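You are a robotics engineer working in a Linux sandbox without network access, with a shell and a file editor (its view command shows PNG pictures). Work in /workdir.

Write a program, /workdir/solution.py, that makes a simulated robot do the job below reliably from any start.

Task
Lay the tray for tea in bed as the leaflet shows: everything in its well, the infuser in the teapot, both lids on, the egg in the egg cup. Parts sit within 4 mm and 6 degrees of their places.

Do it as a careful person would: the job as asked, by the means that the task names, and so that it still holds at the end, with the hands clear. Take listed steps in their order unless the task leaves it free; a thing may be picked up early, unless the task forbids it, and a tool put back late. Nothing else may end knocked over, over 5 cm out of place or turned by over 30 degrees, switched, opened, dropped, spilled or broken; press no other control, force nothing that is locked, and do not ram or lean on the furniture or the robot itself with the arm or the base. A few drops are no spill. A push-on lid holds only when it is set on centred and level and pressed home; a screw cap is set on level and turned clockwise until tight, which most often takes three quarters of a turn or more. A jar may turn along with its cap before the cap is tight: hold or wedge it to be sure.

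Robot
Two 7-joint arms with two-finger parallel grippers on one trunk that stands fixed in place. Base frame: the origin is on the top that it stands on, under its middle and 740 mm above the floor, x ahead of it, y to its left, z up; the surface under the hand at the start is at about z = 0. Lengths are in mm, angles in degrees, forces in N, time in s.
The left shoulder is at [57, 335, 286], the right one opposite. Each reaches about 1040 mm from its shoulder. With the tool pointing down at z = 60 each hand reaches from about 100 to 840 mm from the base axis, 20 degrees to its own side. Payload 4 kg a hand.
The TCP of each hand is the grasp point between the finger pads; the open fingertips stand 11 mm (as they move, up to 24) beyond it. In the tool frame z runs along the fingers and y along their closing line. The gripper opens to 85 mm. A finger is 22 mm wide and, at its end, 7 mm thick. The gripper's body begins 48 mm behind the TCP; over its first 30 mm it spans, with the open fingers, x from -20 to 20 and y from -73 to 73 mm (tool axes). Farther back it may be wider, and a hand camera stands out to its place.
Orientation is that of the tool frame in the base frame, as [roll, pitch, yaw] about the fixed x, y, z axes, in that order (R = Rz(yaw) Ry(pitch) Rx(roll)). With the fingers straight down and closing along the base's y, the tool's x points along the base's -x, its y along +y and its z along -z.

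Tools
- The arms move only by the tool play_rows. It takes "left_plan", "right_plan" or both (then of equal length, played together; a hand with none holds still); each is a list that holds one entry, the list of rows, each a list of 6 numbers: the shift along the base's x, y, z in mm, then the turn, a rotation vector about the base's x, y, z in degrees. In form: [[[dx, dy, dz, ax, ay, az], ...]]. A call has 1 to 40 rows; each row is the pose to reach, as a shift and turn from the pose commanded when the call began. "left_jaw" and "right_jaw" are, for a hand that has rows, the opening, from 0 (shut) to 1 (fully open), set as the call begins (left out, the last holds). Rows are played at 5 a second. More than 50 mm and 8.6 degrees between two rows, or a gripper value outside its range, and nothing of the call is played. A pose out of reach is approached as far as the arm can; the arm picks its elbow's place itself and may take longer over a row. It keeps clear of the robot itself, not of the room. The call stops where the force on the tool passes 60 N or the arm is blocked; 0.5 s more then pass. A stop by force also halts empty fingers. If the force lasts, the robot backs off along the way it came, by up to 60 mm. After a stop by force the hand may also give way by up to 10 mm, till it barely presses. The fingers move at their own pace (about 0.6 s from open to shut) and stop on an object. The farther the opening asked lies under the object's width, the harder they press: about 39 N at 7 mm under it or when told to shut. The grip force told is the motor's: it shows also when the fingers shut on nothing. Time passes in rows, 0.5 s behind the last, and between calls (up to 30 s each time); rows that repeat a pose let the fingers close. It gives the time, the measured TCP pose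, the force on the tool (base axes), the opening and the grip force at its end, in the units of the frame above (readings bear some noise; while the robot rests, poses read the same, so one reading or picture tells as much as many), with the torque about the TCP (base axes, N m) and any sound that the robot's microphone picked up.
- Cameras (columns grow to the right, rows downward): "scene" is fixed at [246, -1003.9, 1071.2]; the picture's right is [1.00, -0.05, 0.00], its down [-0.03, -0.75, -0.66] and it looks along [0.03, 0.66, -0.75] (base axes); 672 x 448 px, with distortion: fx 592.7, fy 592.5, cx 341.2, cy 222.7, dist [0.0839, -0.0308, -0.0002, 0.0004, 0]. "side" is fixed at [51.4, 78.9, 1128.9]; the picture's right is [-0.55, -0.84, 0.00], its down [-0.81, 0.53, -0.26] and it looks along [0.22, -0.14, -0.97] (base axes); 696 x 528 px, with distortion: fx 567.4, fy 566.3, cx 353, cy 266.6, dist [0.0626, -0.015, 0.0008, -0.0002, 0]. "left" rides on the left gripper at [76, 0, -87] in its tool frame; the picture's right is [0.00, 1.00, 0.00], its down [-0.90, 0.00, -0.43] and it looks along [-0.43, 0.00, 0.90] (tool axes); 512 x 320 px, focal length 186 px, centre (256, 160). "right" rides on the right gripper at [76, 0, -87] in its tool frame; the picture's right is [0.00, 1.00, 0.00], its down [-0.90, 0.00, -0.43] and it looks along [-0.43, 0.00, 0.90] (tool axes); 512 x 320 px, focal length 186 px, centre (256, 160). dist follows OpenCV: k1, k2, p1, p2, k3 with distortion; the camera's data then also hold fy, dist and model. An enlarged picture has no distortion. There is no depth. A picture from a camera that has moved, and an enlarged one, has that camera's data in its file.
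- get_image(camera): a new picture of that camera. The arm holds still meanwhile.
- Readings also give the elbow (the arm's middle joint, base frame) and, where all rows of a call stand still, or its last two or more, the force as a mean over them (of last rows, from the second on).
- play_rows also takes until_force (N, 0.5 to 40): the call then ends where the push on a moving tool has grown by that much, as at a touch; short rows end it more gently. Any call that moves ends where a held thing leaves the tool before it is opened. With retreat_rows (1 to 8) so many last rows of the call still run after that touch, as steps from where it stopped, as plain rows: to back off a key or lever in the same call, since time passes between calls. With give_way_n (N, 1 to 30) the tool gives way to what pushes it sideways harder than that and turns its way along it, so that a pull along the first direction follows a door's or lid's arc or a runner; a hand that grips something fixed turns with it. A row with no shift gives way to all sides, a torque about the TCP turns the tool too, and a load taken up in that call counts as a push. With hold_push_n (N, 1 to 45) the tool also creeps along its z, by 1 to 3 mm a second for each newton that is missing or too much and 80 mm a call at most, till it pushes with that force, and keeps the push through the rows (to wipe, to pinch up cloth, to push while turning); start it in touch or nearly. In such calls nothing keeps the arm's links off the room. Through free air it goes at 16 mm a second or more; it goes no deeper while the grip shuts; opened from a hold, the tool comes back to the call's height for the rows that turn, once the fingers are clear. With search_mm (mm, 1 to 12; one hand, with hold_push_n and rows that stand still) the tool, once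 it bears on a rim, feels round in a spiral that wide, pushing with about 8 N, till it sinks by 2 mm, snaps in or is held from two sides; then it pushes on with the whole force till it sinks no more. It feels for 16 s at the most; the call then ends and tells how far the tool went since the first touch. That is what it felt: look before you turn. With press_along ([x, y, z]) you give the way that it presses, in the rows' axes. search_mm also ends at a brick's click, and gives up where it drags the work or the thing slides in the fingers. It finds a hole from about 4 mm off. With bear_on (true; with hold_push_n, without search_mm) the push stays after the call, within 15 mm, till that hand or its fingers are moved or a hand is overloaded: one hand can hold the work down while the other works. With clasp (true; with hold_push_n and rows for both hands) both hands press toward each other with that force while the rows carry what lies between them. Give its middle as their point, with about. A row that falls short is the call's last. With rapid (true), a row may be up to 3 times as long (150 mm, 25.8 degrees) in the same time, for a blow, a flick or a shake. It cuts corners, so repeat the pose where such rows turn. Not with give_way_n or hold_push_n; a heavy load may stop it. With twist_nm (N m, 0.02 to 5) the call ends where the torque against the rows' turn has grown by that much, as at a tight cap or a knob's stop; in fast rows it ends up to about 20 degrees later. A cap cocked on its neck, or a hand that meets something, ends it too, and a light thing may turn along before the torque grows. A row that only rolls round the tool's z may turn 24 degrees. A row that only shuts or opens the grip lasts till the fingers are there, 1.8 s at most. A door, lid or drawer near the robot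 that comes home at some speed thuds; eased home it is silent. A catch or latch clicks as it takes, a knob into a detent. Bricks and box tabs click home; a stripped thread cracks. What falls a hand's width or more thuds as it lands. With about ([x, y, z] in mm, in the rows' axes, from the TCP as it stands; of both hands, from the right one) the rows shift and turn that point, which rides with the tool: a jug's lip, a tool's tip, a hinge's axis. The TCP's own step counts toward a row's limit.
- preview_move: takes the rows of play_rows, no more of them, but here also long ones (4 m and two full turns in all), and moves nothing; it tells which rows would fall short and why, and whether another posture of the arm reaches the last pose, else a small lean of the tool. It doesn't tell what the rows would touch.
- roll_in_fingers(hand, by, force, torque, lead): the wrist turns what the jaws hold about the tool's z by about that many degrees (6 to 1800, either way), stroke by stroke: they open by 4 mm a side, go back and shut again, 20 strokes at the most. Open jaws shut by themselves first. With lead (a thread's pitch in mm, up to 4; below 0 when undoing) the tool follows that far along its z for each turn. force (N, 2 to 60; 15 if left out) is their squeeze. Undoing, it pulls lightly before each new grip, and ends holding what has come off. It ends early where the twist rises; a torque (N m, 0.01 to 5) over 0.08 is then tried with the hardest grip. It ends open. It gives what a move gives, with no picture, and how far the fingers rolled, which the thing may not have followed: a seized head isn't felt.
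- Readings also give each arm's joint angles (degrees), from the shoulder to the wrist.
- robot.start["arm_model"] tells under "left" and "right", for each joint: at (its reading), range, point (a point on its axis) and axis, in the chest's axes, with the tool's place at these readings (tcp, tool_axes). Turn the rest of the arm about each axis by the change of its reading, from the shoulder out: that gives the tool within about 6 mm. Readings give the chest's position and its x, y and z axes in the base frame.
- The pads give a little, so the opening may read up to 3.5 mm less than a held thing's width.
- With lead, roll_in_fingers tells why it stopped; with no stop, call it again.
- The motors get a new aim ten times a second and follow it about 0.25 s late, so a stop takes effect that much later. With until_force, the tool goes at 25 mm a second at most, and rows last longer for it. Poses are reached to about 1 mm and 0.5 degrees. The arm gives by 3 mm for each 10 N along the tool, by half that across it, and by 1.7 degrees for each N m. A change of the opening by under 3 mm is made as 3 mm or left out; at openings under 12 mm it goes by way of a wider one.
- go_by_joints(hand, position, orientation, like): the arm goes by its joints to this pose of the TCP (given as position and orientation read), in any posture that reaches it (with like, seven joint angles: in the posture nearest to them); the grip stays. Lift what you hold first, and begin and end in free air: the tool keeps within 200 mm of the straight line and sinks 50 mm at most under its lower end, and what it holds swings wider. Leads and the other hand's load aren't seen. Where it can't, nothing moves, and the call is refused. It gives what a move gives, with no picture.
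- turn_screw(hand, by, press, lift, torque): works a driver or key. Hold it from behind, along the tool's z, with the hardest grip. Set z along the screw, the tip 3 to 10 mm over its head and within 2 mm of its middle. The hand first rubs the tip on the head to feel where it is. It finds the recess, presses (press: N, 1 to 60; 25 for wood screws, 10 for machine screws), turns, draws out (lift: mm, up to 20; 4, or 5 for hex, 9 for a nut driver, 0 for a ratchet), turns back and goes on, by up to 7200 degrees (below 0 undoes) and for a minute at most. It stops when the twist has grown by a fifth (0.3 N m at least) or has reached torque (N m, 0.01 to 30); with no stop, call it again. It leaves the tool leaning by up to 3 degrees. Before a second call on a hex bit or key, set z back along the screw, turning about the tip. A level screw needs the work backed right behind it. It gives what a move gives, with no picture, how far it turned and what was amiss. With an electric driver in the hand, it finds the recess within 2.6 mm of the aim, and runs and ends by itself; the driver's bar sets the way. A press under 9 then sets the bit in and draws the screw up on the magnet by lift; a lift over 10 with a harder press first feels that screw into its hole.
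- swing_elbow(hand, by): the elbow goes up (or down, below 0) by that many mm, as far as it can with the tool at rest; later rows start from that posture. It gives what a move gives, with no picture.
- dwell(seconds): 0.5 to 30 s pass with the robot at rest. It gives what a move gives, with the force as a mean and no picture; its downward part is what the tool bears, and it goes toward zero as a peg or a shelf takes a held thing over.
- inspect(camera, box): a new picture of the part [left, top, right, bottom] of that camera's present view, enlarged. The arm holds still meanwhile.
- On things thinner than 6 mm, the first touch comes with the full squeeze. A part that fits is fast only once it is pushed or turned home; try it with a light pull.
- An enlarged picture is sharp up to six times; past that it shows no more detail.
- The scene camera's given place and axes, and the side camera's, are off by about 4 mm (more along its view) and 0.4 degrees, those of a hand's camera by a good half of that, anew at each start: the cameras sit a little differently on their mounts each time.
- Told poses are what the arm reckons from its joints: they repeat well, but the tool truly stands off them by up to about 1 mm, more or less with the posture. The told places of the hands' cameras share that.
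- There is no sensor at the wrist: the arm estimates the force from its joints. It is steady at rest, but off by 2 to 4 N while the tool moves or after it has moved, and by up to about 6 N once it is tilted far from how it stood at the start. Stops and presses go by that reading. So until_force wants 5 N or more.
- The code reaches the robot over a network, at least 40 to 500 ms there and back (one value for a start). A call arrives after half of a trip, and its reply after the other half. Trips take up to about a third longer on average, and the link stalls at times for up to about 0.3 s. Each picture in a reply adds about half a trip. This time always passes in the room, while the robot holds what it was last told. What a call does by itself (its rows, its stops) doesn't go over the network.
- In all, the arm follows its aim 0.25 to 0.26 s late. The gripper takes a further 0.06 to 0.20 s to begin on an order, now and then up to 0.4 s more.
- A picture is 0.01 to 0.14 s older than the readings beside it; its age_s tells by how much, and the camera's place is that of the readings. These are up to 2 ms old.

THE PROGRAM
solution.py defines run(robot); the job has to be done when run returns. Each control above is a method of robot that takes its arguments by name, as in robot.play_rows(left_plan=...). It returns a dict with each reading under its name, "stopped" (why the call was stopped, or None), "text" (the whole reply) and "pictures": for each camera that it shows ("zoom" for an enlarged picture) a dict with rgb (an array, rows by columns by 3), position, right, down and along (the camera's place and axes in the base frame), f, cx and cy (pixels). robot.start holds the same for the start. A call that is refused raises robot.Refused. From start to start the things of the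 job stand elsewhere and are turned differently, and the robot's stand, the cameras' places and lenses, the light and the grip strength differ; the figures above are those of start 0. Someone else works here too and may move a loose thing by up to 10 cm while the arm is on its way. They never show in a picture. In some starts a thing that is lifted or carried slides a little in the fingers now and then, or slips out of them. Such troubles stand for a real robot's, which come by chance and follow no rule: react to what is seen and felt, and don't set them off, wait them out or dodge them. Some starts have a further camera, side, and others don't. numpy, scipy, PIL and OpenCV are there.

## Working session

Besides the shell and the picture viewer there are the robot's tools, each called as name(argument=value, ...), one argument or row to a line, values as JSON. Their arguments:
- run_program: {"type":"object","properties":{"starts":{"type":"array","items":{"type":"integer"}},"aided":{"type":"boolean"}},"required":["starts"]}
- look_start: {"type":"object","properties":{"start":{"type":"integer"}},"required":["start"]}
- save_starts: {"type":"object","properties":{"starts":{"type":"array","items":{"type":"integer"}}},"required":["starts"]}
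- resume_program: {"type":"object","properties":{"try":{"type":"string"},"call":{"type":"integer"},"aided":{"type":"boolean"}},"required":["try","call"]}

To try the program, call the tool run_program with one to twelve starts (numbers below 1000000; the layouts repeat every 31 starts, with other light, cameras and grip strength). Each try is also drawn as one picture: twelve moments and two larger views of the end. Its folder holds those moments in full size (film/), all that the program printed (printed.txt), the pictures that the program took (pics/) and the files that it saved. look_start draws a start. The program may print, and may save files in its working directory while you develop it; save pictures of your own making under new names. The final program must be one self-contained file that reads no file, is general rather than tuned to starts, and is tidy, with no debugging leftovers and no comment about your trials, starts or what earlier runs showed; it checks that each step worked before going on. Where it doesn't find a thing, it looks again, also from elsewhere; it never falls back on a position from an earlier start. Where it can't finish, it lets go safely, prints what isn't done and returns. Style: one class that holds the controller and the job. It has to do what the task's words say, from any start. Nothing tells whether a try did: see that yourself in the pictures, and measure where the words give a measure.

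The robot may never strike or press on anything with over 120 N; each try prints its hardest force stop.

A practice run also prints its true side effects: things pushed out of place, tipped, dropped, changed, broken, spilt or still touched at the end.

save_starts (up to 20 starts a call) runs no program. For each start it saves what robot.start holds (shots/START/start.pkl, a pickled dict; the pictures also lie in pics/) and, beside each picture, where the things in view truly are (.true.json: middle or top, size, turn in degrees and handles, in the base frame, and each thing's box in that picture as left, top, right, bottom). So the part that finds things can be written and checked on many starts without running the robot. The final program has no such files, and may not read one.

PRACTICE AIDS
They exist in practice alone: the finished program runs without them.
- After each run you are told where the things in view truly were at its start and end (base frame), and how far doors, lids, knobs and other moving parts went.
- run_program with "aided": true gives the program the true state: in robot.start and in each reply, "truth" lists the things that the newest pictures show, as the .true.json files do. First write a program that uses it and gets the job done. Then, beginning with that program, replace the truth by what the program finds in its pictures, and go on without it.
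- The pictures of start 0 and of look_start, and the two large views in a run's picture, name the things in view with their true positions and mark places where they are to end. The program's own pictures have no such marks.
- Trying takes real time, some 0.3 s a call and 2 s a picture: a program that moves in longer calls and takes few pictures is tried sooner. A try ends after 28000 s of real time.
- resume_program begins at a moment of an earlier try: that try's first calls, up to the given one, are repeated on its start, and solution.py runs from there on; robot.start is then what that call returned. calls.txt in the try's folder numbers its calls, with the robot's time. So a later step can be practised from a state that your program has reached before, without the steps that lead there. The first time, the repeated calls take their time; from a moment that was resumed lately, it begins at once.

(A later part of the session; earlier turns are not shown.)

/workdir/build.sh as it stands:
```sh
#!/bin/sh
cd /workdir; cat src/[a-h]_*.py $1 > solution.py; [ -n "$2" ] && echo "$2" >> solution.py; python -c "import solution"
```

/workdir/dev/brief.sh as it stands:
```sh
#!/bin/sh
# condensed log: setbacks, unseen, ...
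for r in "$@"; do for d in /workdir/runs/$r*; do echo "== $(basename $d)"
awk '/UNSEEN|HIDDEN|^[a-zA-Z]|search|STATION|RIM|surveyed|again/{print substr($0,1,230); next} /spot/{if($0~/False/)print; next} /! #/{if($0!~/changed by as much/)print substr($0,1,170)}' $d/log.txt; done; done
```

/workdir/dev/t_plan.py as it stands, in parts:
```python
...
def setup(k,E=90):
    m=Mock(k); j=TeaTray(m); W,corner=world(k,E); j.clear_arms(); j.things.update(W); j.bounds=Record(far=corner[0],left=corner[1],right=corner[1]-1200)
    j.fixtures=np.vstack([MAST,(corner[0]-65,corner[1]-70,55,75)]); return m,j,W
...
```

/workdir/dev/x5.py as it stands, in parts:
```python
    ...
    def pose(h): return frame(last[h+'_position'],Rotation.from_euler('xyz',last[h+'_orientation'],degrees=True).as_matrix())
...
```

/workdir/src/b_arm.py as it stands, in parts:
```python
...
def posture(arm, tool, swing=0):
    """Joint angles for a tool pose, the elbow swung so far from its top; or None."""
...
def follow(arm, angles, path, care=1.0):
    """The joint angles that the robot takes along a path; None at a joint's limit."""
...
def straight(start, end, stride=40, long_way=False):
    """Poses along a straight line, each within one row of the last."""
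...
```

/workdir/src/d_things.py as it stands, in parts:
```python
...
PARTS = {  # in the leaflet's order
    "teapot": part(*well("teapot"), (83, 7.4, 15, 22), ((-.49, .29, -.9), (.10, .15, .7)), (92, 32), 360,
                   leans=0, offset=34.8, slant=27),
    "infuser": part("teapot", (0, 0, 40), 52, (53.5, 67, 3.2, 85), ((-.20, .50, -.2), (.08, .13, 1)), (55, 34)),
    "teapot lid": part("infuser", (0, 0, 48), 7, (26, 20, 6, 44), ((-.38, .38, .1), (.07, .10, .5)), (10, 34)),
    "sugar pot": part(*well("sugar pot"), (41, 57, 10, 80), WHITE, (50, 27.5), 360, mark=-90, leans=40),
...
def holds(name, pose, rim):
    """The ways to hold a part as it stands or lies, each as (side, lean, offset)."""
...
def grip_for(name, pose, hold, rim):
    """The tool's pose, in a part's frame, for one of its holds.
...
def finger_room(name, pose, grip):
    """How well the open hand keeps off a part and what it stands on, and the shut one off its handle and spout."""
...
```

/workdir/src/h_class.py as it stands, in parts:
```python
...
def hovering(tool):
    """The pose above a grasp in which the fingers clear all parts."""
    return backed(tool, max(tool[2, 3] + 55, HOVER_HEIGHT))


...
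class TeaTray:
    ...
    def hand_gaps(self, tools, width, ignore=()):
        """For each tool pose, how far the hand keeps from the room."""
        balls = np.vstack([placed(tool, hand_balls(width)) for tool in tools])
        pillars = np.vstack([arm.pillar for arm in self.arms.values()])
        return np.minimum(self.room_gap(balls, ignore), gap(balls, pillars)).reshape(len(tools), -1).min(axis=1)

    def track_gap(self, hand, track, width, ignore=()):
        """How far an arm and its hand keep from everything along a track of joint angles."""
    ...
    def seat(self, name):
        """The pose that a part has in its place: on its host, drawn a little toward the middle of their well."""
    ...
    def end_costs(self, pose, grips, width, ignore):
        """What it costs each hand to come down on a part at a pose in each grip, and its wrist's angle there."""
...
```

```bash
cd /workdir && cat > /tmp/p.py <<'E'
import os; os.environ['LIB']='1'
exec(open('/workdir/dev/t_plan.py').read())
for k,E in ((20,90),):
    m,j,W=setup(k,E)
    for n in list(PARTS)[:8]: j.cleared.append(j.things[n][:3,3]); j.things[n]=j.seat(n); j.laid.add(n)
    name='egg'; pose=j.things[name]; print(k,j.bounds); arm=j.arms['left']
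    for hold in holds(name,pose,None):
        g=grip_for(name,pose,hold,None); t=pose@g
        if abs(t[2,1])<.7 and t[2,2]<-.3:
            q=posture(arm,t)
            if q is not None and j.track_gap('left',[q],62,[name])>-10:
                c=j.end_costs(pose,{hold:g},62,[name]); ok=c and follow(arm,posture(arm,hovering(t)),straight(hovering(t),t,15)) if posture(arm,hovering(t)) is not None else 'nohover'
                print(hold,t[2,1:3],'fr %.1f room %.1f'%(finger_room(name,pose,g),j.hand_gaps([t],62,[name])[0]),q.round(),bool(c),ok if isinstance(ok,str) else bool(ok),'gap %.0f'%j.track_gap('left',[q],62,[name]),'hover gap',ok and j.track_gap('left',ok,62,[name]))
E
time python /tmp/p.py; grep -l "start20\|start6" -r runs/*/printed.txt 2>/dev/null | head; ls runs | grep "start20\|start6"
```

```text
20 namespace(far=np.float64(735.0), left=np.float64(585.0), right=np.float64(-615.0))
(15, -105, 0) [ 0.26 -0.96] fr 2.8 room 6.3 [-35.  33.  -0. 134.   2.  29.  67.] True True gap 6 hover gap 6.255148194536472
(195, 105, 0) [-0.26 -0.96] fr 2.8 room 6.3 [ -35.   33.   -0.  134.    2.   29. -113.] True True gap 6 hover gap 4.352376405374116
010_start6
real	0m0.729s
user	0m0.914s
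sys	0m0.076s
```

```bash
cd /workdir && ./build.sh dev/harness.py
```

```text
(no output)
```

run_program(
  starts=[20,6,12,13,23,11],
  aided=true,
)

```text
start 20: the program ran to its end; ended at 494 s after 237 calls; force stops 0; side effects: none; picture: runs/024_start20/film.png
truly, at the start (base frame, mm): bamboo bed tray middle [334.0, -12.0, 18.0], turned -87.0 degrees; small green teapot middle [395.0, -307.0, 54.0], turned 13.0 degrees; yellow cup middle [390.0, 300.0, 42.0], turned 180.0 degrees; white milk jug middle [348.0, -501.0, 34.0], turned 146.0 degrees; white sugar pot middle [453.0, -458.0, 29.0], turned 103.0 degrees; blue egg cup middle [505.0, 269.0, 23.0], turned -97.0 degrees; red sand timer middle [288.0, 295.0, 47.0], turned 180.0 degrees; steel infuser middle [130.0, -131.0, 28.0], turned -106.0 degrees; green teapot lid middle [195.0, -468.0, 16.0], turned -44.0 degrees; white sugar lid middle [436.0, 420.0, 16.0], turned -140.0 degrees; boiled egg middle [226.0, 453.0, 19.0], turned 149.0 degrees; tea tray leaflet middle [601.0, 0.0, 133.0], turned -88.0 degrees; white egg board middle [318.0, 290.0, 10.0], turned -90.0 degrees; white china board middle [354.0, -352.0, 4.0], turned 13.0 degrees; succulent middle [670.0, 515.0, 53.0], turned -160.0 degrees
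truly, at the end (base frame, mm): bamboo bed tray middle [334.0, -12.0, 18.0], turned -87.0 degrees; small green teapot middle [376.0, 52.0, 52.0], turned -86.0 degrees; yellow cup middle [390.0, 300.0, 42.0], turned 180.0 degrees; white milk jug middle [303.0, -439.0, 30.0], turned 8.0 degrees; white sugar pot middle [405.0, -144.0, 31.0], turned -85.0 degrees; blue egg cup middle [505.0, 269.0, 23.0], turned -97.0 degrees; red sand timer middle [288.0, 295.0, 47.0], turned 180.0 degrees; green teapot lid middle [377.0, 52.0, 110.0], turned 62.0 degrees; white sugar lid middle [436.0, 420.0, 16.0], turned -140.0 degrees; boiled egg middle [226.0, 453.0, 19.0], turned 149.0 degrees; white egg board middle [318.0, 290.0, 10.0], turned -90.0 degrees; white china board middle [352.0, -351.0, 4.0], turned 13.0 degrees
['milk jug', 'sugar lid', 'timer', 'egg cup', 'egg', 'cup']

start 6: the program ran to its end; ended at 495 s after 287 calls; force stops 0; side effects: none; picture: runs/024_start6/film.png
truly, at the start (base frame, mm): bamboo bed tray middle [313.0, -15.0, 18.0], turned -90.0 degrees; small green teapot middle [384.0, -274.0, 54.0], turned 10.0 degrees; yellow cup middle [390.0, 335.0, 42.0], turned 113.0 degrees; white milk jug middle [478.0, -393.0, 42.0], turned 145.0 degrees; white sugar pot middle [140.0, -156.0, 25.0], turned 82.0 degrees; blue egg cup middle [318.0, 230.0, 31.0], turned 180.0 degrees; red sand timer middle [288.0, 295.0, 47.0], turned 180.0 degrees; steel infuser middle [158.0, -250.0, 33.0], turned 12.0 degrees; green teapot lid middle [331.0, -518.0, 16.0], turned -135.0 degrees; white sugar lid middle [217.0, 291.0, 24.0], turned 86.0 degrees; boiled egg middle [253.0, 434.0, 21.0], turned -168.0 degrees; white egg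 board middle [318.0, 290.0, 10.0], turned -90.0 degrees; tea tray leaflet middle [595.0, -15.0, 133.0], turned -90.0 degrees; white china board middle [341.0, -316.0, 4.0], turned 10.0 degrees; succulent middle [670.0, 515.0, 53.0], turned -160.0 degrees
truly, at the end (base frame, mm): bamboo bed tray middle [313.0, -15.0, 18.0], turned -90.0 degrees; small green teapot middle [359.0, 46.0, 52.0], turned -90.0 degrees; yellow cup middle [276.0, -104.0, 40.0], turned -91.0 degrees; white milk jug middle [388.0, -82.0, 40.0], turned -90.0 degrees; white sugar pot middle [375.0, -150.0, 31.0], turned -90.0 degrees; blue egg cup middle [247.0, 15.0, 29.0], turned 135.0 degrees; red sand timer middle [249.0, 100.0, 45.0], turned 149.0 degrees; steel infuser middle [359.0, 47.0, 74.0], turned 87.0 degrees; green teapot lid middle [359.0, 47.0, 110.0], turned -45.0 degrees; white sugar lid middle [375.0, -150.0, 65.0], turned 56.0 degrees; boiled egg middle [248.0, 15.0, 53.0], turned 151.0 degrees; white egg board middle [318.0, 290.0, 10.0], turned -90.0 degrees; white china board middle [341.0, -316.0, 4.0], turned 10.0 degrees
[]

start 12: the program ran to its end; ended at 450 s after 280 calls; force stops 0; side effects: none; picture: runs/024_start12/film.png
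truly, at the start (base frame, mm): bamboo bed tray middle [313.0, -115.0, 18.0], turned -90.0 degrees; small green teapot middle [399.0, -401.0, 54.0], turned 14.0 degrees; yellow cup middle [390.0, 200.0, 42.0], turned 180.0 degrees; white milk jug middle [598.0, -511.0, 34.0], turned 0.0 degrees; white sugar pot middle [395.0, -563.0, 29.0], turned 40.0 degrees; blue egg cup middle [296.0, 284.0, 31.0], turned -175.0 degrees; red sand timer middle [288.0, 195.0, 47.0], turned 180.0 degrees; steel infuser middle [140.0, -239.0, 28.0], turned 91.0 degrees; green teapot lid middle [237.0, -561.0, 24.0], turned 99.0 degrees; white sugar lid middle [71.0, 214.0, 16.0], turned 8.0 degrees; boiled egg middle [393.0, 310.0, 27.0], turned -68.0 degrees; white egg board middle [318.0, 190.0, 10.0], turned -90.0 degrees; tea tray leaflet middle [601.0, -107.0, 133.0], turned -92.0 degrees; white china board middle [359.0, -446.0, 4.0], turned 14.0 degrees
truly, at the end (base frame, mm): bamboo bed tray middle [313.0, -115.0, 18.0], turned -90.0 degrees; small green teapot middle [360.0, -52.0, 52.0], turned -90.0 degrees; yellow cup middle [275.0, -203.0, 40.0], turned -90.0 degrees; white milk jug middle [388.0, -184.0, 40.0], turned -90.0 degrees; white sugar pot middle [375.0, -250.0, 31.0], turned -90.0 degrees; blue egg cup middle [247.0, -85.0, 29.0], turned 155.0 degrees; red sand timer middle [247.0, 0.0, 45.0], turned 149.0 degrees; steel infuser middle [359.0, -53.0, 74.0], turned 92.0 degrees; green teapot lid middle [359.0, -53.0, 110.0], turned -156.0 degrees; white sugar lid middle [375.0, -251.0, 65.0], turned -51.0 degrees; boiled egg middle [247.0, -86.0, 53.0], turned -126.0 degrees; white china board middle [359.0, -446.0, 4.0], turned 14.0 degrees; white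 egg board middle [318.0, 190.0, 10.0], turned -90.0 degrees
[]

start 13: the program ran to its end; ended at 1228 s after 541 calls; force stops 0; side effects: none; picture: runs/024_start13/film.png
truly, at the start (base frame, mm): bamboo bed tray middle [313.0, -115.0, 18.0], turned -90.0 degrees; small green teapot middle [389.0, -391.0, 54.0], turned 8.0 degrees; yellow cup middle [390.0, 200.0, 42.0], turned 180.0 degrees; white milk jug middle [515.0, -529.0, 34.0], turned -5.0 degrees; white sugar pot middle [156.0, -407.0, 29.0], turned -169.0 degrees; blue egg cup middle [318.0, 130.0, 31.0], turned 180.0 degrees; red sand timer middle [296.0, 225.0, 47.0], turned 178.0 degrees; steel infuser middle [137.0, -603.0, 28.0], turned -96.0 degrees; green teapot lid middle [243.0, -496.0, 24.0], turned -172.0 degrees; white sugar lid middle [98.0, 160.0, 16.0], turned -67.0 degrees; boiled egg middle [351.0, 347.0, 19.0], turned 6.0 degrees; tea tray leaflet middle [585.0, -74.0, 133.0], turned -87.0 degrees; white egg board middle [318.0, 190.0, 10.0], turned -90.0 degrees; white china board middle [345.0, -432.0, 4.0], turned 8.0 degrees
truly, at the end (base frame, mm): bamboo bed tray middle [313.0, -115.0, 18.0], turned -90.0 degrees; small green teapot middle [359.0, -53.0, 52.0], turned -90.0 degrees; yellow cup middle [275.0, -204.0, 40.0], turned -89.0 degrees; white milk jug middle [387.0, -183.0, 40.0], turned -89.0 degrees; white sugar pot middle [375.0, -250.0, 31.0], turned -91.0 degrees; blue egg cup middle [248.0, -86.0, 29.0], turned 160.0 degrees; red sand timer middle [247.0, -1.0, 45.0], turned 152.0 degrees; steel infuser middle [359.0, -55.0, 74.0], turned 17.0 degrees; green teapot lid middle [359.0, -55.0, 110.0], turned -112.0 degrees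; white sugar lid middle [375.0, -250.0, 65.0], turned -141.0 degrees; boiled egg middle [248.0, -87.0, 53.0], turned 61.0 degrees; white china board middle [345.0, -432.0, 4.0], turned 8.0 degrees; white egg board middle [318.0, 190.0, 10.0], turned -90.0 degrees
['sugar pot', 'sugar lid', 'egg']

start 23: the program ran to its end; ended at 482 s after 288 calls; force stops 0; side effects: none; picture: runs/024_start23/film.png
truly, at the start (base frame, mm): bamboo bed tray middle [313.0, -15.0, 18.0], turned -90.0 degrees; small green teapot middle [389.0, -277.0, 54.0], turned 12.0 degrees; yellow cup middle [390.0, 300.0, 42.0], turned 180.0 degrees; white milk jug middle [270.0, -429.0, 42.0], turned 39.0 degrees; white sugar pot middle [610.0, -282.0, 25.0], turned -169.0 degrees; blue egg cup middle [318.0, 230.0, 31.0], turned 180.0 degrees; red sand timer middle [288.0, 295.0, 47.0], turned 180.0 degrees; steel infuser middle [168.0, -297.0, 33.0], turned 71.0 degrees; green teapot lid middle [126.0, -198.0, 16.0], turned 175.0 degrees; white sugar lid middle [187.0, 278.0, 22.0], turned 67.0 degrees; boiled egg middle [300.0, 420.0, 19.0], turned 112.0 degrees; tea tray leaflet middle [595.0, -15.0, 133.0], turned -90.0 degrees; white egg board middle [318.0, 290.0, 10.0], turned -90.0 degrees; white china board middle [347.0, -320.0, 4.0], turned 12.0 degrees; succulent middle [670.0, 515.0, 53.0], turned -160.0 degrees
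truly, at the end (base frame, mm): bamboo bed tray middle [313.0, -15.0, 18.0], turned -90.0 degrees; small green teapot middle [359.0, 47.0, 52.0], turned -90.0 degrees; yellow cup middle [275.0, -103.0, 40.0], turned -90.0 degrees; white milk jug middle [388.0, -83.0, 40.0], turned -90.0 degrees; white sugar pot middle [375.0, -151.0, 31.0], turned -88.0 degrees; blue egg cup middle [247.0, 15.0, 29.0], turned 135.0 degrees; red sand timer middle [247.0, 99.0, 45.0], turned 152.0 degrees; steel infuser middle [361.0, 48.0, 74.0], turned 98.0 degrees; green teapot lid middle [360.0, 47.0, 110.0], turned -140.0 degrees; white sugar lid middle [375.0, -150.0, 65.0], turned 6.0 degrees; boiled egg middle [246.0, 14.0, 53.0], turned 63.0 degrees; white egg board middle [318.0, 290.0, 10.0], turned -90.0 degrees; white china board middle [347.0, -320.0, 4.0], turned 12.0 degrees
[]

start 11: the program ran to its end; ended at 1010 s after 464 calls; force stops 0; side effects: none; picture: runs/024_start11/film.png
truly, at the start (base frame, mm): bamboo bed tray middle [313.0, -65.0, 18.0], turned -90.0 degrees; small green teapot middle [389.0, -326.0, 54.0], turned 12.0 degrees; yellow cup middle [390.0, 250.0, 42.0], turned 180.0 degrees; white milk jug middle [604.0, -369.0, 34.0], turned -64.0 degrees; white sugar pot middle [187.0, -315.0, 33.0], turned -118.0 degrees; blue egg cup middle [199.0, 221.0, 31.0], turned -157.0 degrees; red sand timer middle [302.0, 252.0, 47.0], turned 62.0 degrees; steel infuser middle [127.0, -156.0, 28.0], turned 7.0 degrees; green teapot lid middle [412.0, -497.0, 16.0], turned -89.0 degrees; white sugar lid middle [257.0, 407.0, 16.0], turned 176.0 degrees; boiled egg middle [407.0, 399.0, 19.0], turned 147.0 degrees; tea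 tray leaflet middle [602.0, -90.0, 133.0], turned -89.0 degrees; white egg board middle [318.0, 240.0, 10.0], turned -90.0 degrees; white china board middle [347.0, -370.0, 4.0], turned 12.0 degrees; succulent middle [670.0, 465.0, 53.0], turned -160.0 degrees
truly, at the end (base frame, mm): bamboo bed tray middle [313.0, -65.0, 18.0], turned -90.0 degrees; small green teapot middle [359.0, -3.0, 52.0], turned -89.0 degrees; yellow cup middle [276.0, -154.0, 40.0], turned -90.0 degrees; white milk jug middle [387.0, -133.0, 40.0], turned -90.0 degrees; white sugar pot middle [375.0, -200.0, 31.0], turned -89.0 degrees; blue egg cup middle [247.0, -35.0, 29.0], turned 101.0 degrees; red sand timer middle [246.0, 49.0, 45.0], turned 30.0 degrees; steel infuser middle [360.0, -3.0, 74.0], turned 37.0 degrees; green teapot lid middle [359.0, -3.0, 110.0], turned -14.0 degrees; white sugar lid middle [375.0, -200.0, 65.0], turned 100.0 degrees; boiled egg middle [387.0, 262.0, 27.0], turned -4.0 degrees; white egg board middle [315.0, 238.0, 10.0], turned -91.0 degrees; white china board middle [347.0, -370.0, 4.0], turned 12.0 degrees
['egg']
```

```bash
cd /workdir; dev/brief.sh 024 | uniq -c | cut -c5-250 | head -150
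```

```text
  1 == 024_start11
  1    76 surveyed [736, 528, -672] tray ERR [-0. -1. -0.] yaw 0.1 ttilt 0 leaflet ERR [-0.3  0.4 -0.1] yaw -0.1  egg ERR [-0.2 -1.3  1.3] yaw -0.0 ttilt 98 99 [670.0, 465.0, 53.0]
  1         p42 infuser HIDDEN s0.87 c0.00 n27 tilt 0.5 off [ -0.6   0.6  -2.  119.7] ERR [-0.5 -0.1 -1.2] yaw 0.0 ttilt 0 
  1   420 #229 p101 pick egg left (0, -105, 0) yaw 0 STATION
  3 egg: there is less room than planned
  1   520 #269 p114 pick egg right (180, 90, 0) yaw 0 STATION
  1 egg: it stands otherwise than planned
  3 egg: there is less room than planned
  1   624 #320 p135 pick egg left (165, 105, 0) yaw 0 STATION
  1 egg: it stands otherwise than planned
  1   668 #325 p137 pick egg right (345, -105, 0) yaw 0 STATION
  1 egg: it stands otherwise than planned
  1   694 #330 p139 pick egg left (0, -105, 0) yaw 0 STATION
  1 egg: it stands otherwise than planned
  1 egg: the fingers didn't get round it
  1   765 #368 p153 pick egg left (180, 105, 0) yaw 0 STATION
  1 egg: it stands otherwise than planned
  1   778 #373 p155 pick egg right (0, -105, 0) yaw 0 STATION
  1 egg: it stands otherwise than planned
  1 egg: the fingers didn't get round it
  1   849 #400 p165 pick egg left (180, 105, 0) yaw 0 STATION
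  1 egg: it stands otherwise than planned
  1   862 #405 p167 pick egg right (0, -105, 0) yaw 0 STATION
  1 egg: it stands otherwise than planned
  1 egg: the fingers didn't get round it
  1   915 #425 p174 pick egg left (180, 105, 0) yaw 0 STATION
  1 egg: it stands otherwise than planned
  1   928 #430 p176 pick egg right (0, -105, 0) yaw 0 STATION
  1 egg: it stands otherwise than planned
  1 egg: the fingers didn't get round it
  1   981 #450 p183 pick egg left (180, 105, 0) yaw 0 STATION
  1 egg: it stands otherwise than planned
  1   994 #455 p185 pick egg right (0, -105, 0) yaw 0 STATION
  1 egg: it stands otherwise than planned
  1 Not in place: egg
  1 end 1009.5 cpu 188
  1 TRUE teapot 0.0/1/0, infuser 1.1/-0/0, teapot lid 0.5/0/0, sugar pot 0.0/1/0, milk jug 1.0/0/0, sugar lid 0.5/-0/0, timer 1.4/0/0, egg cup 0.5/-0/0, egg 329.4/0/98 BAD, cup 1.1/0/0
  1 == 024_start12
  1    68 surveyed [736, 488, -712] tray ERR [-0.9  0.  -0. ] yaw 0.0 ttilt 0 leaflet ERR [-0.6  0.5 -0.3] yaw -0.3  egg ERR [-0.6 -0.1  0.5] yaw 0.0 ttilt 0 1 [670.0, 415.0, 53.0]
  1         p41 infuser HIDDEN s0.93 c0.00 n22 tilt 0.6 off [ 1.4 -0.4 -1.4 90. ] ERR [-0.9 -0.2 -1.4] yaw 0.0 ttilt 0 
  1 The tray is laid.
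  1 end 449.6 cpu 53
  1 TRUE teapot 1.4/0/0, infuser 0.5/-0/0, teapot lid 0.5/0/0, sugar pot 0.0/0/0, milk jug 1.0/0/0, sugar lid 1.1/0/0, timer 0.0/-1/0, egg cup 0.5/-0/0, egg 1.0/0/0, cup 0.5/0/0
  1 == 024_start13
  1    81 surveyed [736, 484, -716] tray ERR [ 0.3 -0.6 -0. ] yaw -0.0 ttilt 0 leaflet ERR [ 0.2  0.2 -0.1] yaw -0.4  egg ERR [1.2 0.3 1.2] yaw -0.0 ttilt 98 99 [670.0, 415.0, 53.0]
  1         p40 infuser HIDDEN s0.00 c0.48 n0 tilt 0.7 off [  -0.6    1.5   -0.9 -150. ] ERR [-0.5  0.3 -0.6] yaw -0.0 ttilt 0 
  1         p42 infuser HIDDEN s0.90 c0.00 n22 tilt 0.7 off [  -0.4    1.2   -0.9 -150. ] ERR [-0.5  0.3 -0.6] yaw -0.0 ttilt 0 
  1       ! #174 stopped in row 5 (right hand): the held thing left the tool; the commanded pose is now the 
  1 sugar lid: the right arm was stopped: stopped in row 5 (right hand): the held thing left the tool; the commanded pose is now the measured one
  1   365 #176 p76 search sugar lid
  1   502 #243 p102 pick egg left (180, 90, 0) yaw 0 STATION
  2 egg: there is less room than planned
  1   622 #286 p115 pick egg left (0, -105, 0) yaw 0 STATION
  1 egg: there is less room than planned
  1         p127 egg UNSEEN s0.43 c0.32 n47 tilt 2.0 off [  0.3  -0.9  13.9 120.2] ERR [-3.3 -1.4 14.9] yaw -0.0 ttilt 30 ?
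  1   678 #314 p128 search egg
  1   710 #328 p133 pick egg right (105, 0, 0) yaw 0 RIM
  1   744 #346 p140 pick egg right (150, 0, 0) yaw 0 STATION RIM
  1 egg: there is less room than planned
  1   919 #407 p162 pick egg left (0, -105, 0) yaw 0 STATION
  1 egg: there is less room than planned
  1  1008 #433 p171 pick egg left (0, -105, 0) yaw 0 STATION
  1       ! #467 stopped in row 5 (left hand): the held thing left the tool; the commanded pose is now the  
  1 egg: the left arm was stopped: stopped in row 5 (left hand): the held thing left the tool; the commanded pose is now the measured one
  1  1078 #469 p183 search egg
  1         p193 egg cup HIDDEN s0.00 c0.00 n0 tilt 1.5 off [ 1.4  0.2 -0.6 74.6] ERR [ 0.3 -0.9 -1.6] yaw 0.0 ttilt 0 
  1         p195 egg cup HIDDEN s0.00 c0.00 n0 tilt 1.5 off [ 1.3  0.  -0.6 74.7] ERR [ 0.3 -0.9 -1.6] yaw 0.0 ttilt 0 
  1         p197 egg cup HIDDEN s0.00 c0.00 n0 tilt 1.5 off [ 1.4 -0.1 -0.5 74.7] ERR [ 0.3 -0.9 -1.6] yaw 0.0 ttilt 0 
  1         p199 egg cup HIDDEN s0.00 c0.00 n0 tilt 1.5 off [ 1.6 -0.1 -0.5 74.7] ERR [ 0.3 -0.9 -1.6] yaw 0.0 ttilt 0 
  1 Not in place: sugar pot, sugar lid, egg
  1 end 1227.8 cpu 170
  1 TRUE teapot 0.0/0/0, infuser 2.1/0/0, teapot lid 2.1/-0/0, sugar pot 0.0/-1/0, milk jug 1.0/1/0, sugar lid 0.5/0/0, timer 1.0/2/0, egg cup 1.5/-0/0, egg 2.2/-0/2, cup 1.1/1/0
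  1 == 024_start20
  1    76 surveyed [736, 580, -620] tray ERR [ 0.6 -0.5 -0. ] yaw 0.4 ttilt 0 leaflet ERR [ 0.4 -0.9 -0.1] yaw 0.2 t egg ERR [ 0.1 -0.6  1.7] yaw -0.0 ttilt 98 101 [670.0, 515.0, 53.0]
  1       ! #109 MOVED sugar pot [453.0, -458.0, 29.0] -> [441.0, -547.0, 25.0] tilt 0
  1         p47 sugar pot UNSEEN s0.10 c0.27 n211 tilt 9.4 [ 451.7 -454.6    4.9] ERR [11.6 88.4  4.6] yaw -2.5 ttilt 0 
  1 sugar pot: the sugar pot isn't where it was
  1   226 #111 p48 search sugar pot
  1       ! #154 stopped in row 6 (right hand): the held thing left the tool; the commanded pose is now the 
  1 milk jug: the right arm was stopped: stopped in row 6 (right hand): the held thing left the tool; the commanded pose is now the measured one
  1   296 #155 p67 search milk jug
  3       spot ['milk jug'] False lost {'milk jug'} []
  1 milk jug: it wasn't found
  1   435 #212 p93 search milk jug
  1 milk jug: the fingers didn't get round it
  1 Stopped: the left arm fell short
  1 Not in place: milk jug, sugar lid, timer, egg cup, egg, cup
  1 end 493.9 cpu 65
  1 TRUE teapot 0.8/1/0, infuser 1.4/-0/0, teapot lid 0.7/-0/0, sugar pot 2.1/2/0, milk jug 379.3/95/90 BAD, sugar lid 566.6/0/0 BAD, timer 197.3/27/0 BAD, egg cup 348.8/0/0 BAD, egg 441.7/-0/98 BAD, cup 411.6/-93/0 BAD
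  1 == 024_start23
  1    70 surveyed [736, 580, -620] tray ERR [ 0.4 -0.5 -0.1] yaw -0.1 ttilt 0 leaflet ERR [ 0.4 -1.4 -0.1] yaw -0.1  egg ERR [ 1.1 -0.4  2.8] yaw -0.0 ttilt 98 89 [670.0, 515.0, 53.0]
  1 The tray is laid.
  1 end 482.2 cpu 58
  1 TRUE teapot 0.0/0/0, infuser 2.3/-0/0, teapot lid 1.1/0/0, sugar pot 1.0/2/0, milk jug 0.0/0/0, sugar lid 0.5/0/0, timer 1.0/2/0, egg cup 0.5/-0/0, egg 1.4/-0/0, cup 0.5/0/0
  1 == 024_start6
  1    69 surveyed [736, 580, -620] tray ERR [ 0.3 -0.3  0. ] yaw -0.1 ttilt 0 leaflet ERR [ 0.5 -1.2 -0.4] yaw -0.3  egg ERR [ 1.9 -0.3  1.6] yaw -0.0 ttilt 76 86 [670.0, 515.0, 53.0]
  1 The tray is laid.
  1 end 494.8 cpu 64
  1 TRUE teapot 1.0/0/0, infuser 0.5/-0/0, teapot lid 0.5/0/0, sugar pot 0.0/0/0, milk jug 1.0/0/0, sugar lid 0.5/-0/0, timer 2.0/-1/0, egg cup 0.5/-0/0, egg 1.0/-0/1, cup 1.1/-1/0
```

```bash
cd /workdir && sed -n '/lay milk jug/,$p' runs/024_start20/log.txt | cut -c1-170; sed -n '150,156p;225,240p' runs/024_start20/calls.txt
```

```text
  275 #142 p63 lay milk jug
  283 #145 p63 pick milk jug right (90, 0, 0) yaw 0
        p64 milk jug ok s0.65 c0.77 n258 tilt 0.2 [ 352.8 -494.9    1. ] ERR [-0.1 -1.3  1.1] yaw 0.3 ttilt 0 
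        p65 milk jug ok s0.64 c0.77 n254 tilt 0.2 [ 352.7 -495.     1.2] ERR [-0.1 -1.4  1.3] yaw 0.4 ttilt 0 
        p66 milk jug ok s0.65 c0.73 n245 tilt 0.2 [ 352.8 -494.7    1.2] ERR [-0.1 -1.2  1.2] yaw 0.5 ttilt 0 
      jaw right 0 47.7 21.9 lean 0
  293 #153 p67 carry 
      ! #154 stopped in row 6 (right hand): the held thing left the tool; the commanded pose is now the 
milk jug: the right arm was stopped: stopped in row 6 (right hand): the held thing left the tool; the commanded pose is now the measured one
  295 #154 p67 recover 
      jaw right 0 0.0 17.2 lean 1
  296 #155 p67 search milk jug
      spot ['milk jug'] False lost {'milk jug'} []
      spot ['milk jug'] False lost {'milk jug'} []
      spot ['milk jug'] False lost {'milk jug'} []
milk jug: it wasn't found
  435 #212 p93 lay milk jug
  435 #212 p93 search milk jug
      spot ['milk jug'] True lost set() []
  451 #218 p96 study milk jug
        p96 milk jug ok s0.66 c0.86 n213 tilt 90.0 [ 315.3 -472.    34.3] ERR [ 8.   1.8 -4.6] yaw -0.3 ttilt 90 
  469 #224 p97 pick milk jug left (30, -35, 0) yaw 0
        p98 milk jug ok s0.55 c0.90 n188 tilt 89.9 [ 316.  -470.4   35.5] ERR [ 9.2  3.5 -3.3] yaw -0.5 ttilt 90 
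        p99 milk jug ok s0.61 c0.87 n197 tilt 89.9 [ 315.5 -470.9   34.4] ERR [ 8.7  3.  -4.4] yaw -0.5 ttilt 90 
        p100 milk jug ok s0.65 c0.85 n186 tilt 89.9 [ 315.1 -471.3   33.8] ERR [ 8.4  2.7 -3.9] yaw -0.6 ttilt 90 
        p101 milk jug ok s0.63 c0.84 n189 tilt 90.0 [ 315.  -471.2   33.7] ERR [ 8.3  2.8 -4.1] yaw -0.5 ttilt 90 
milk jug: the fingers didn't get round it
  483 #234 p102 recover 
Stopped: the left arm fell short
Not in place: milk jug, sugar lid, timer, egg cup, egg, cup
end 493.9 cpu 65
TRUE teapot 0.8/1/0, infuser 1.4/-0/0, teapot lid 0.7/-0/0, sugar pot 2.1/2/0, milk jug 379.3/95/90 BAD, sugar lid 566.6/0/0 BAD, timer 197.3/27/0 BAD, egg cup 348.8/0/0 
150 287.5 s inspect
151 290.4 s play_rows
152 290.7 s inspect
153 292.8 s play_rows
154 294.9 s play_rows
155 295.9 s play_rows
156 297.2 s play_rows
225 469.8 s inspect
226 470.3 s inspect
227 471.9 s play_rows
228 475.9 s play_rows
229 476.2 s inspect
230 479.6 s play_rows
231 479.9 s inspect
232 481.5 s play_rows
233 481.8 s inspect
234 483.4 s play_rows
235 486.6 s play_rows
236 488.0 s play_rows
237 493.9 s go_by_joints
```

View /workdir/runs/024_start20/film.png

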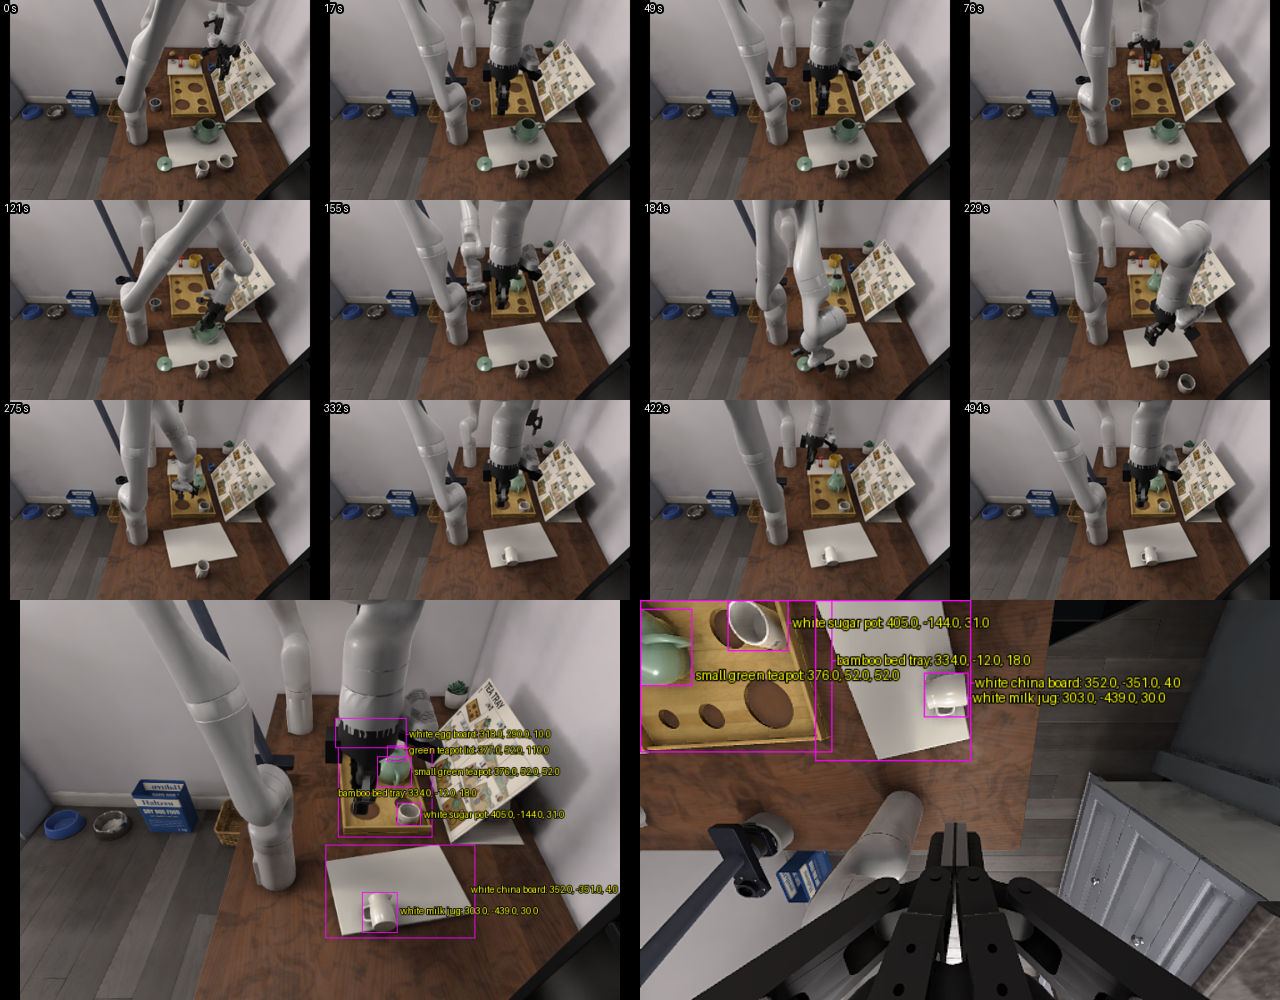

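```bash
cd /workdir && sed -n '/lay egg$/,$p' runs/024_start11/log.txt | grep -v "recover\|changed by as" | cut -c1-130 | sed 's/ yaw -*0.0 ttilt/ T/' | head -90
```

```text
  407 #224 p99 lay egg
  407 #224 p99 study egg
        p99 egg ok s0.90 c0.82 n74 tilt 100.6 [400.7 371.9  24.7] ERR [-0.8 -1.1  0.8] T 98 ?
        p100 egg ok s0.87 c0.86 n148 tilt 99.6 [401.6 372.   23.8] ERR [-0.3 -0.8  0.3] T 98 
  420 #229 p101 pick egg left (0, -105, 0) yaw 0 STATION
        p102 egg ok s0.91 c0.80 n73 tilt 101.0 [402.1 372.   25. ] ERR [-0.3 -0.9  0.9] T 98 
        p103 egg ok s0.90 c0.84 n72 tilt 100.4 [402.1 371.7  25. ] ERR [-0.5 -1.2  1.1] T 98 
        p104 egg ok s0.87 c0.85 n74 tilt 99.7 [401.9 371.9  24.5] ERR [-0.5 -0.9  0.9] T 98 
      jaw left 35 41.7 24.3 lean 4
  431 #237 p105 carry 
  436 #238 p105 lower 
  439 #239 p105 release 
        p105 egg ok s0.74 c0.55 n76 tilt 99.6 [327.6 260.6  31.1] ERR [ 0.7 -0.7 -0.4] T 98 ?
  443 #242 p106 study egg
        p106 egg ok s0.74 c0.82 n71 tilt 96.3 [328.5 261.3  29.8] ERR [ 1.4 -0.1 -0.1] T 98 ?
        p107 egg ok s0.69 c0.75 n141 tilt 95.8 [328.2 261.5  29.8] ERR [ 1.1 -0.3  0.1] T 98 
  471 #254 p108 pick egg right (0, -55, 0) yaw 105
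        p109 egg ok s0.67 c0.64 n62 tilt 103.9 [325.7 261.2  33.1] ERR [-0.8 -0.1 -0.4] T 98 
egg: there is less room than planned
  480 #260 p110 pick egg right (0, -55, 0) yaw 105
        p111 egg ok s0.67 c0.71 n64 tilt 107.9 [325.2 261.2  35.1] ERR [-0.8  0.1 -0.2] T 98 
egg: there is less room than planned
  484 #264 p112 pick egg right (0, -55, 0) yaw 105
        p113 egg ok s0.67 c0.72 n64 tilt 109.8 [324.7 261.1  35.9] ERR [-1.1  0.2 -0.2] T 98 
egg: there is less room than planned
  484 #266 p114 lay egg
  520 #269 p114 pick egg right (180, 90, 0) yaw 0 STATION
        p115 egg ok s0.67 c0.77 n75 tilt 96.3 [328.  261.1  30.2] ERR [ 0.8 -0.3  0.3] T 98 
egg: it stands otherwise than planned
  540 #274 p116 pick egg right (0, -55, 0) yaw 105
        p117 egg ok s0.66 c0.62 n62 tilt 104.3 [326.  261.2  33.4] ERR [-0.5 -0.1 -0.3] T 98 
egg: there is less room than planned
  551 #280 p118 pick egg right (0, -55, 0) yaw 105
        p119 egg ok s0.68 c0.72 n64 tilt 108.3 [325.2 261.   35.4] ERR [-0.8 -0.  -0.1] T 98 
egg: there is less room than planned
  560 #286 p120 pick egg right (0, -55, 0) yaw 105
        p121 egg ok s0.69 c0.74 n63 tilt 110.4 [324.7 261.   36.4] ERR [-1.  0. -0.] T 98 
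egg: there is less room than planned
  560 #288 p122 lay cup
  580 #293 p122 pick cup left (90, 0, -40.2) yaw 0
        p123 cup ok s0.74 c0.64 n274 tilt 0.1 [389.6 264.3   8.4] ERR [-0.3 -0.1  0.4] yaw -0.1 ttilt 0 
        p124 cup ok s0.71 c0.64 n255 tilt 0.0 [389.9 264.6   8.3] ERR [-0.1  0.1  0.3] yaw -0.1 ttilt 0 
        p125 cup ok s0.71 c0.64 n230 tilt 0.0 [390.  264.4   8.4] ERR [-0.  -0.1  0.4] yaw -0.1 ttilt 0 
      jaw left 0 5.9 31.1 lean 0
  589 #301 p126 carry 
  595 #302 p126 put 
        p127 cup ok s0.70 c0.50 n198 tilt 0.2 off [  0.6  -0.4 113.5   0.5] ERR [ 0.3 -0.   0.7] yaw -0.4 ttilt 0 
        p129 cup ok s0.69 c0.55 n198 tilt 0.1 off [-0.8 -0.1 14.   0. ] ERR [ 0.2 -0.5  0.9] yaw 0.1 ttilt 0 
        p130 cup ok s0.71 c0.56 n179 tilt 0.0 off [ 0.4 -0.7  1.3  0.2] ERR [0.2 0.1 0.8] yaw 0.3 ttilt 0 
  603 #309 p131 release 
        p131 cup ok s0.78 c0.53 n256 tilt 0.1 off [ 0.3 -0.7  1.2  0.4] ERR [0.  0.1 0.7] yaw 0.4 ttilt 0 
  607 #312 p132 review 
        p134 teapot ok s0.75 c0.43 n341 tilt 0.3 off [ 0.1 -0.1  0.9  0.8] ERR [ 0.3 -0.4  0.4] yaw -0.2 ttilt 0 
        p134 teapot lid ok s0.54 c0.87 n493 tilt 0.4 off [ -0.1   0.5   1.4 165.4] ERR [ 0.4 -0.7  0.1] T 0 
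        p134 sugar pot ok s0.80 c0.01 n71 tilt 0.9 off [-0.2 -1.1  1.6  1.9] ERR [ 0.1 -1.4  1.2] yaw 0.9 ttilt 0 
        p134 milk jug ok s0.57 c0.68 n626 tilt 0.5 off [-0.2 -0.1  2.7  0.4] ERR [ 1.  -0.3  2.4] yaw 0.4 ttilt 0 
        p134 sugar lid ok s0.69 c0.88 n241 tilt 0.4 off [ 0.3  0.  -0.8 14.9] ERR [ 0.5 -0.4 -0.1] T 0 
        p134 timer ok s0.52 c0.51 n227 tilt 1.3 off [-0.2 -1.3  0.8  2.1] ERR [ 1.  -0.6  0.1] yaw 2.1 ttilt 0 
        p134 egg cup ok s0.60 c0.60 n542 tilt 0.6 off [ -0.1  -0.    0.  -15. ] ERR [ 0.1 -0.4 -1.1] T 0 
        p134 cup ok s0.73 c0.60 n789 tilt 0.3 off [-0.5 -0.9  1.   0.5] ERR [-0.7 -0.1  0.6] yaw 0.6 ttilt 0 
  615 #318 p135 lay egg
  624 #320 p135 pick egg left (165, 105, 0) yaw 0 STATION
        p136 egg ok s0.71 c0.84 n63 tilt 126.0 [323.9 256.8  41.6] ERR [ 0.5  0.2 -1.3] T 98 
egg: it stands otherwise than planned
  668 #325 p137 pick egg right (345, -105, 0) yaw 0 STATION
        p138 egg ok s0.65 c0.75 n70 tilt 102.1 [326.5 260.6  33. ] ERR [-0.4 -0.2  0.4] T 98 
egg: it stands otherwise than planned
  694 #330 p139 pick egg left (0, -105, 0) yaw 0 STATION
        p140 egg ok s0.75 c0.78 n75 tilt 100.0 [327.7 260.7  31.6] ERR [ 0.8 -0.6 -0.1] T 98 
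        p141 egg ok s0.79 c0.71 n73 tilt 99.3 [327.8 260.7  31.7] ERR [ 0.9 -0.6  0.3] T 98 
        p142 egg ok s0.82 c0.56 n69 tilt 98.4 [327.8 260.6  31.1] ERR [ 0.8 -0.8  0.1] T 98 
      jaw left 35 41.7 24.6 lean 5
  705 #338 p143 carry 
  709 #339 p143 lower 
  712 #340 p143 release 
        p143 egg ok s0.68 c0.78 n75 tilt 101.8 [380.9 290.1  32.6] ERR [ 0.6 -0.8  0. ] T 98 ?
  716 #343 p144 study egg
        p144 egg ok s0.80 c0.85 n63 tilt 107.9 [377.3 287.8  35.5] ERR [ 1.1 -0.5  0.2] T 98 ?
        p145 egg ok s0.59 c0.76 n141 tilt 108.8 [376.9 287.2  35.9] ERR [ 1.1 -0.6  0.2] T 98 
  731 #351 p146 pick egg left (0, -55, 0) yaw 30
        p147 egg ok s0.72 c0.75 n70 tilt 112.8 [381.5 288.4  37.9] ERR [ 0.7 -1.2  0.4] T 98 
egg: it stands otherwise than planned
  731 #353 p148 lay egg
  734 #354 p148 pick egg left (0, -55, 0) yaw 15
        p149 egg ok s0.72 c0.76 n69 tilt 114.9 [381.3 287.9  38.6] ERR [ 0.5 -1.2  0.2] T 98 
        p150 egg ok s0.71 c0.61 n60 tilt 119.8 [381.9 286.8  40.2] ERR [ 0.6 -1.3 -0.2] T 98 
        p151 egg ok s0.73 c0.61 n60 tilt 130.6 [383.  284.2  43.9] ERR [ 0.7 -1.1 -0.6] T 98 
        p152 egg ok s0.78 c0.56 n73 tilt 144.6 [384.8 279.6  47.5] ERR [ 1.  -1.1 -1.5] T 98 
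egg: the fingers didn't get round it
  765 #368 p153 pick egg left (180, 105, 0) yaw 0 STATION
```

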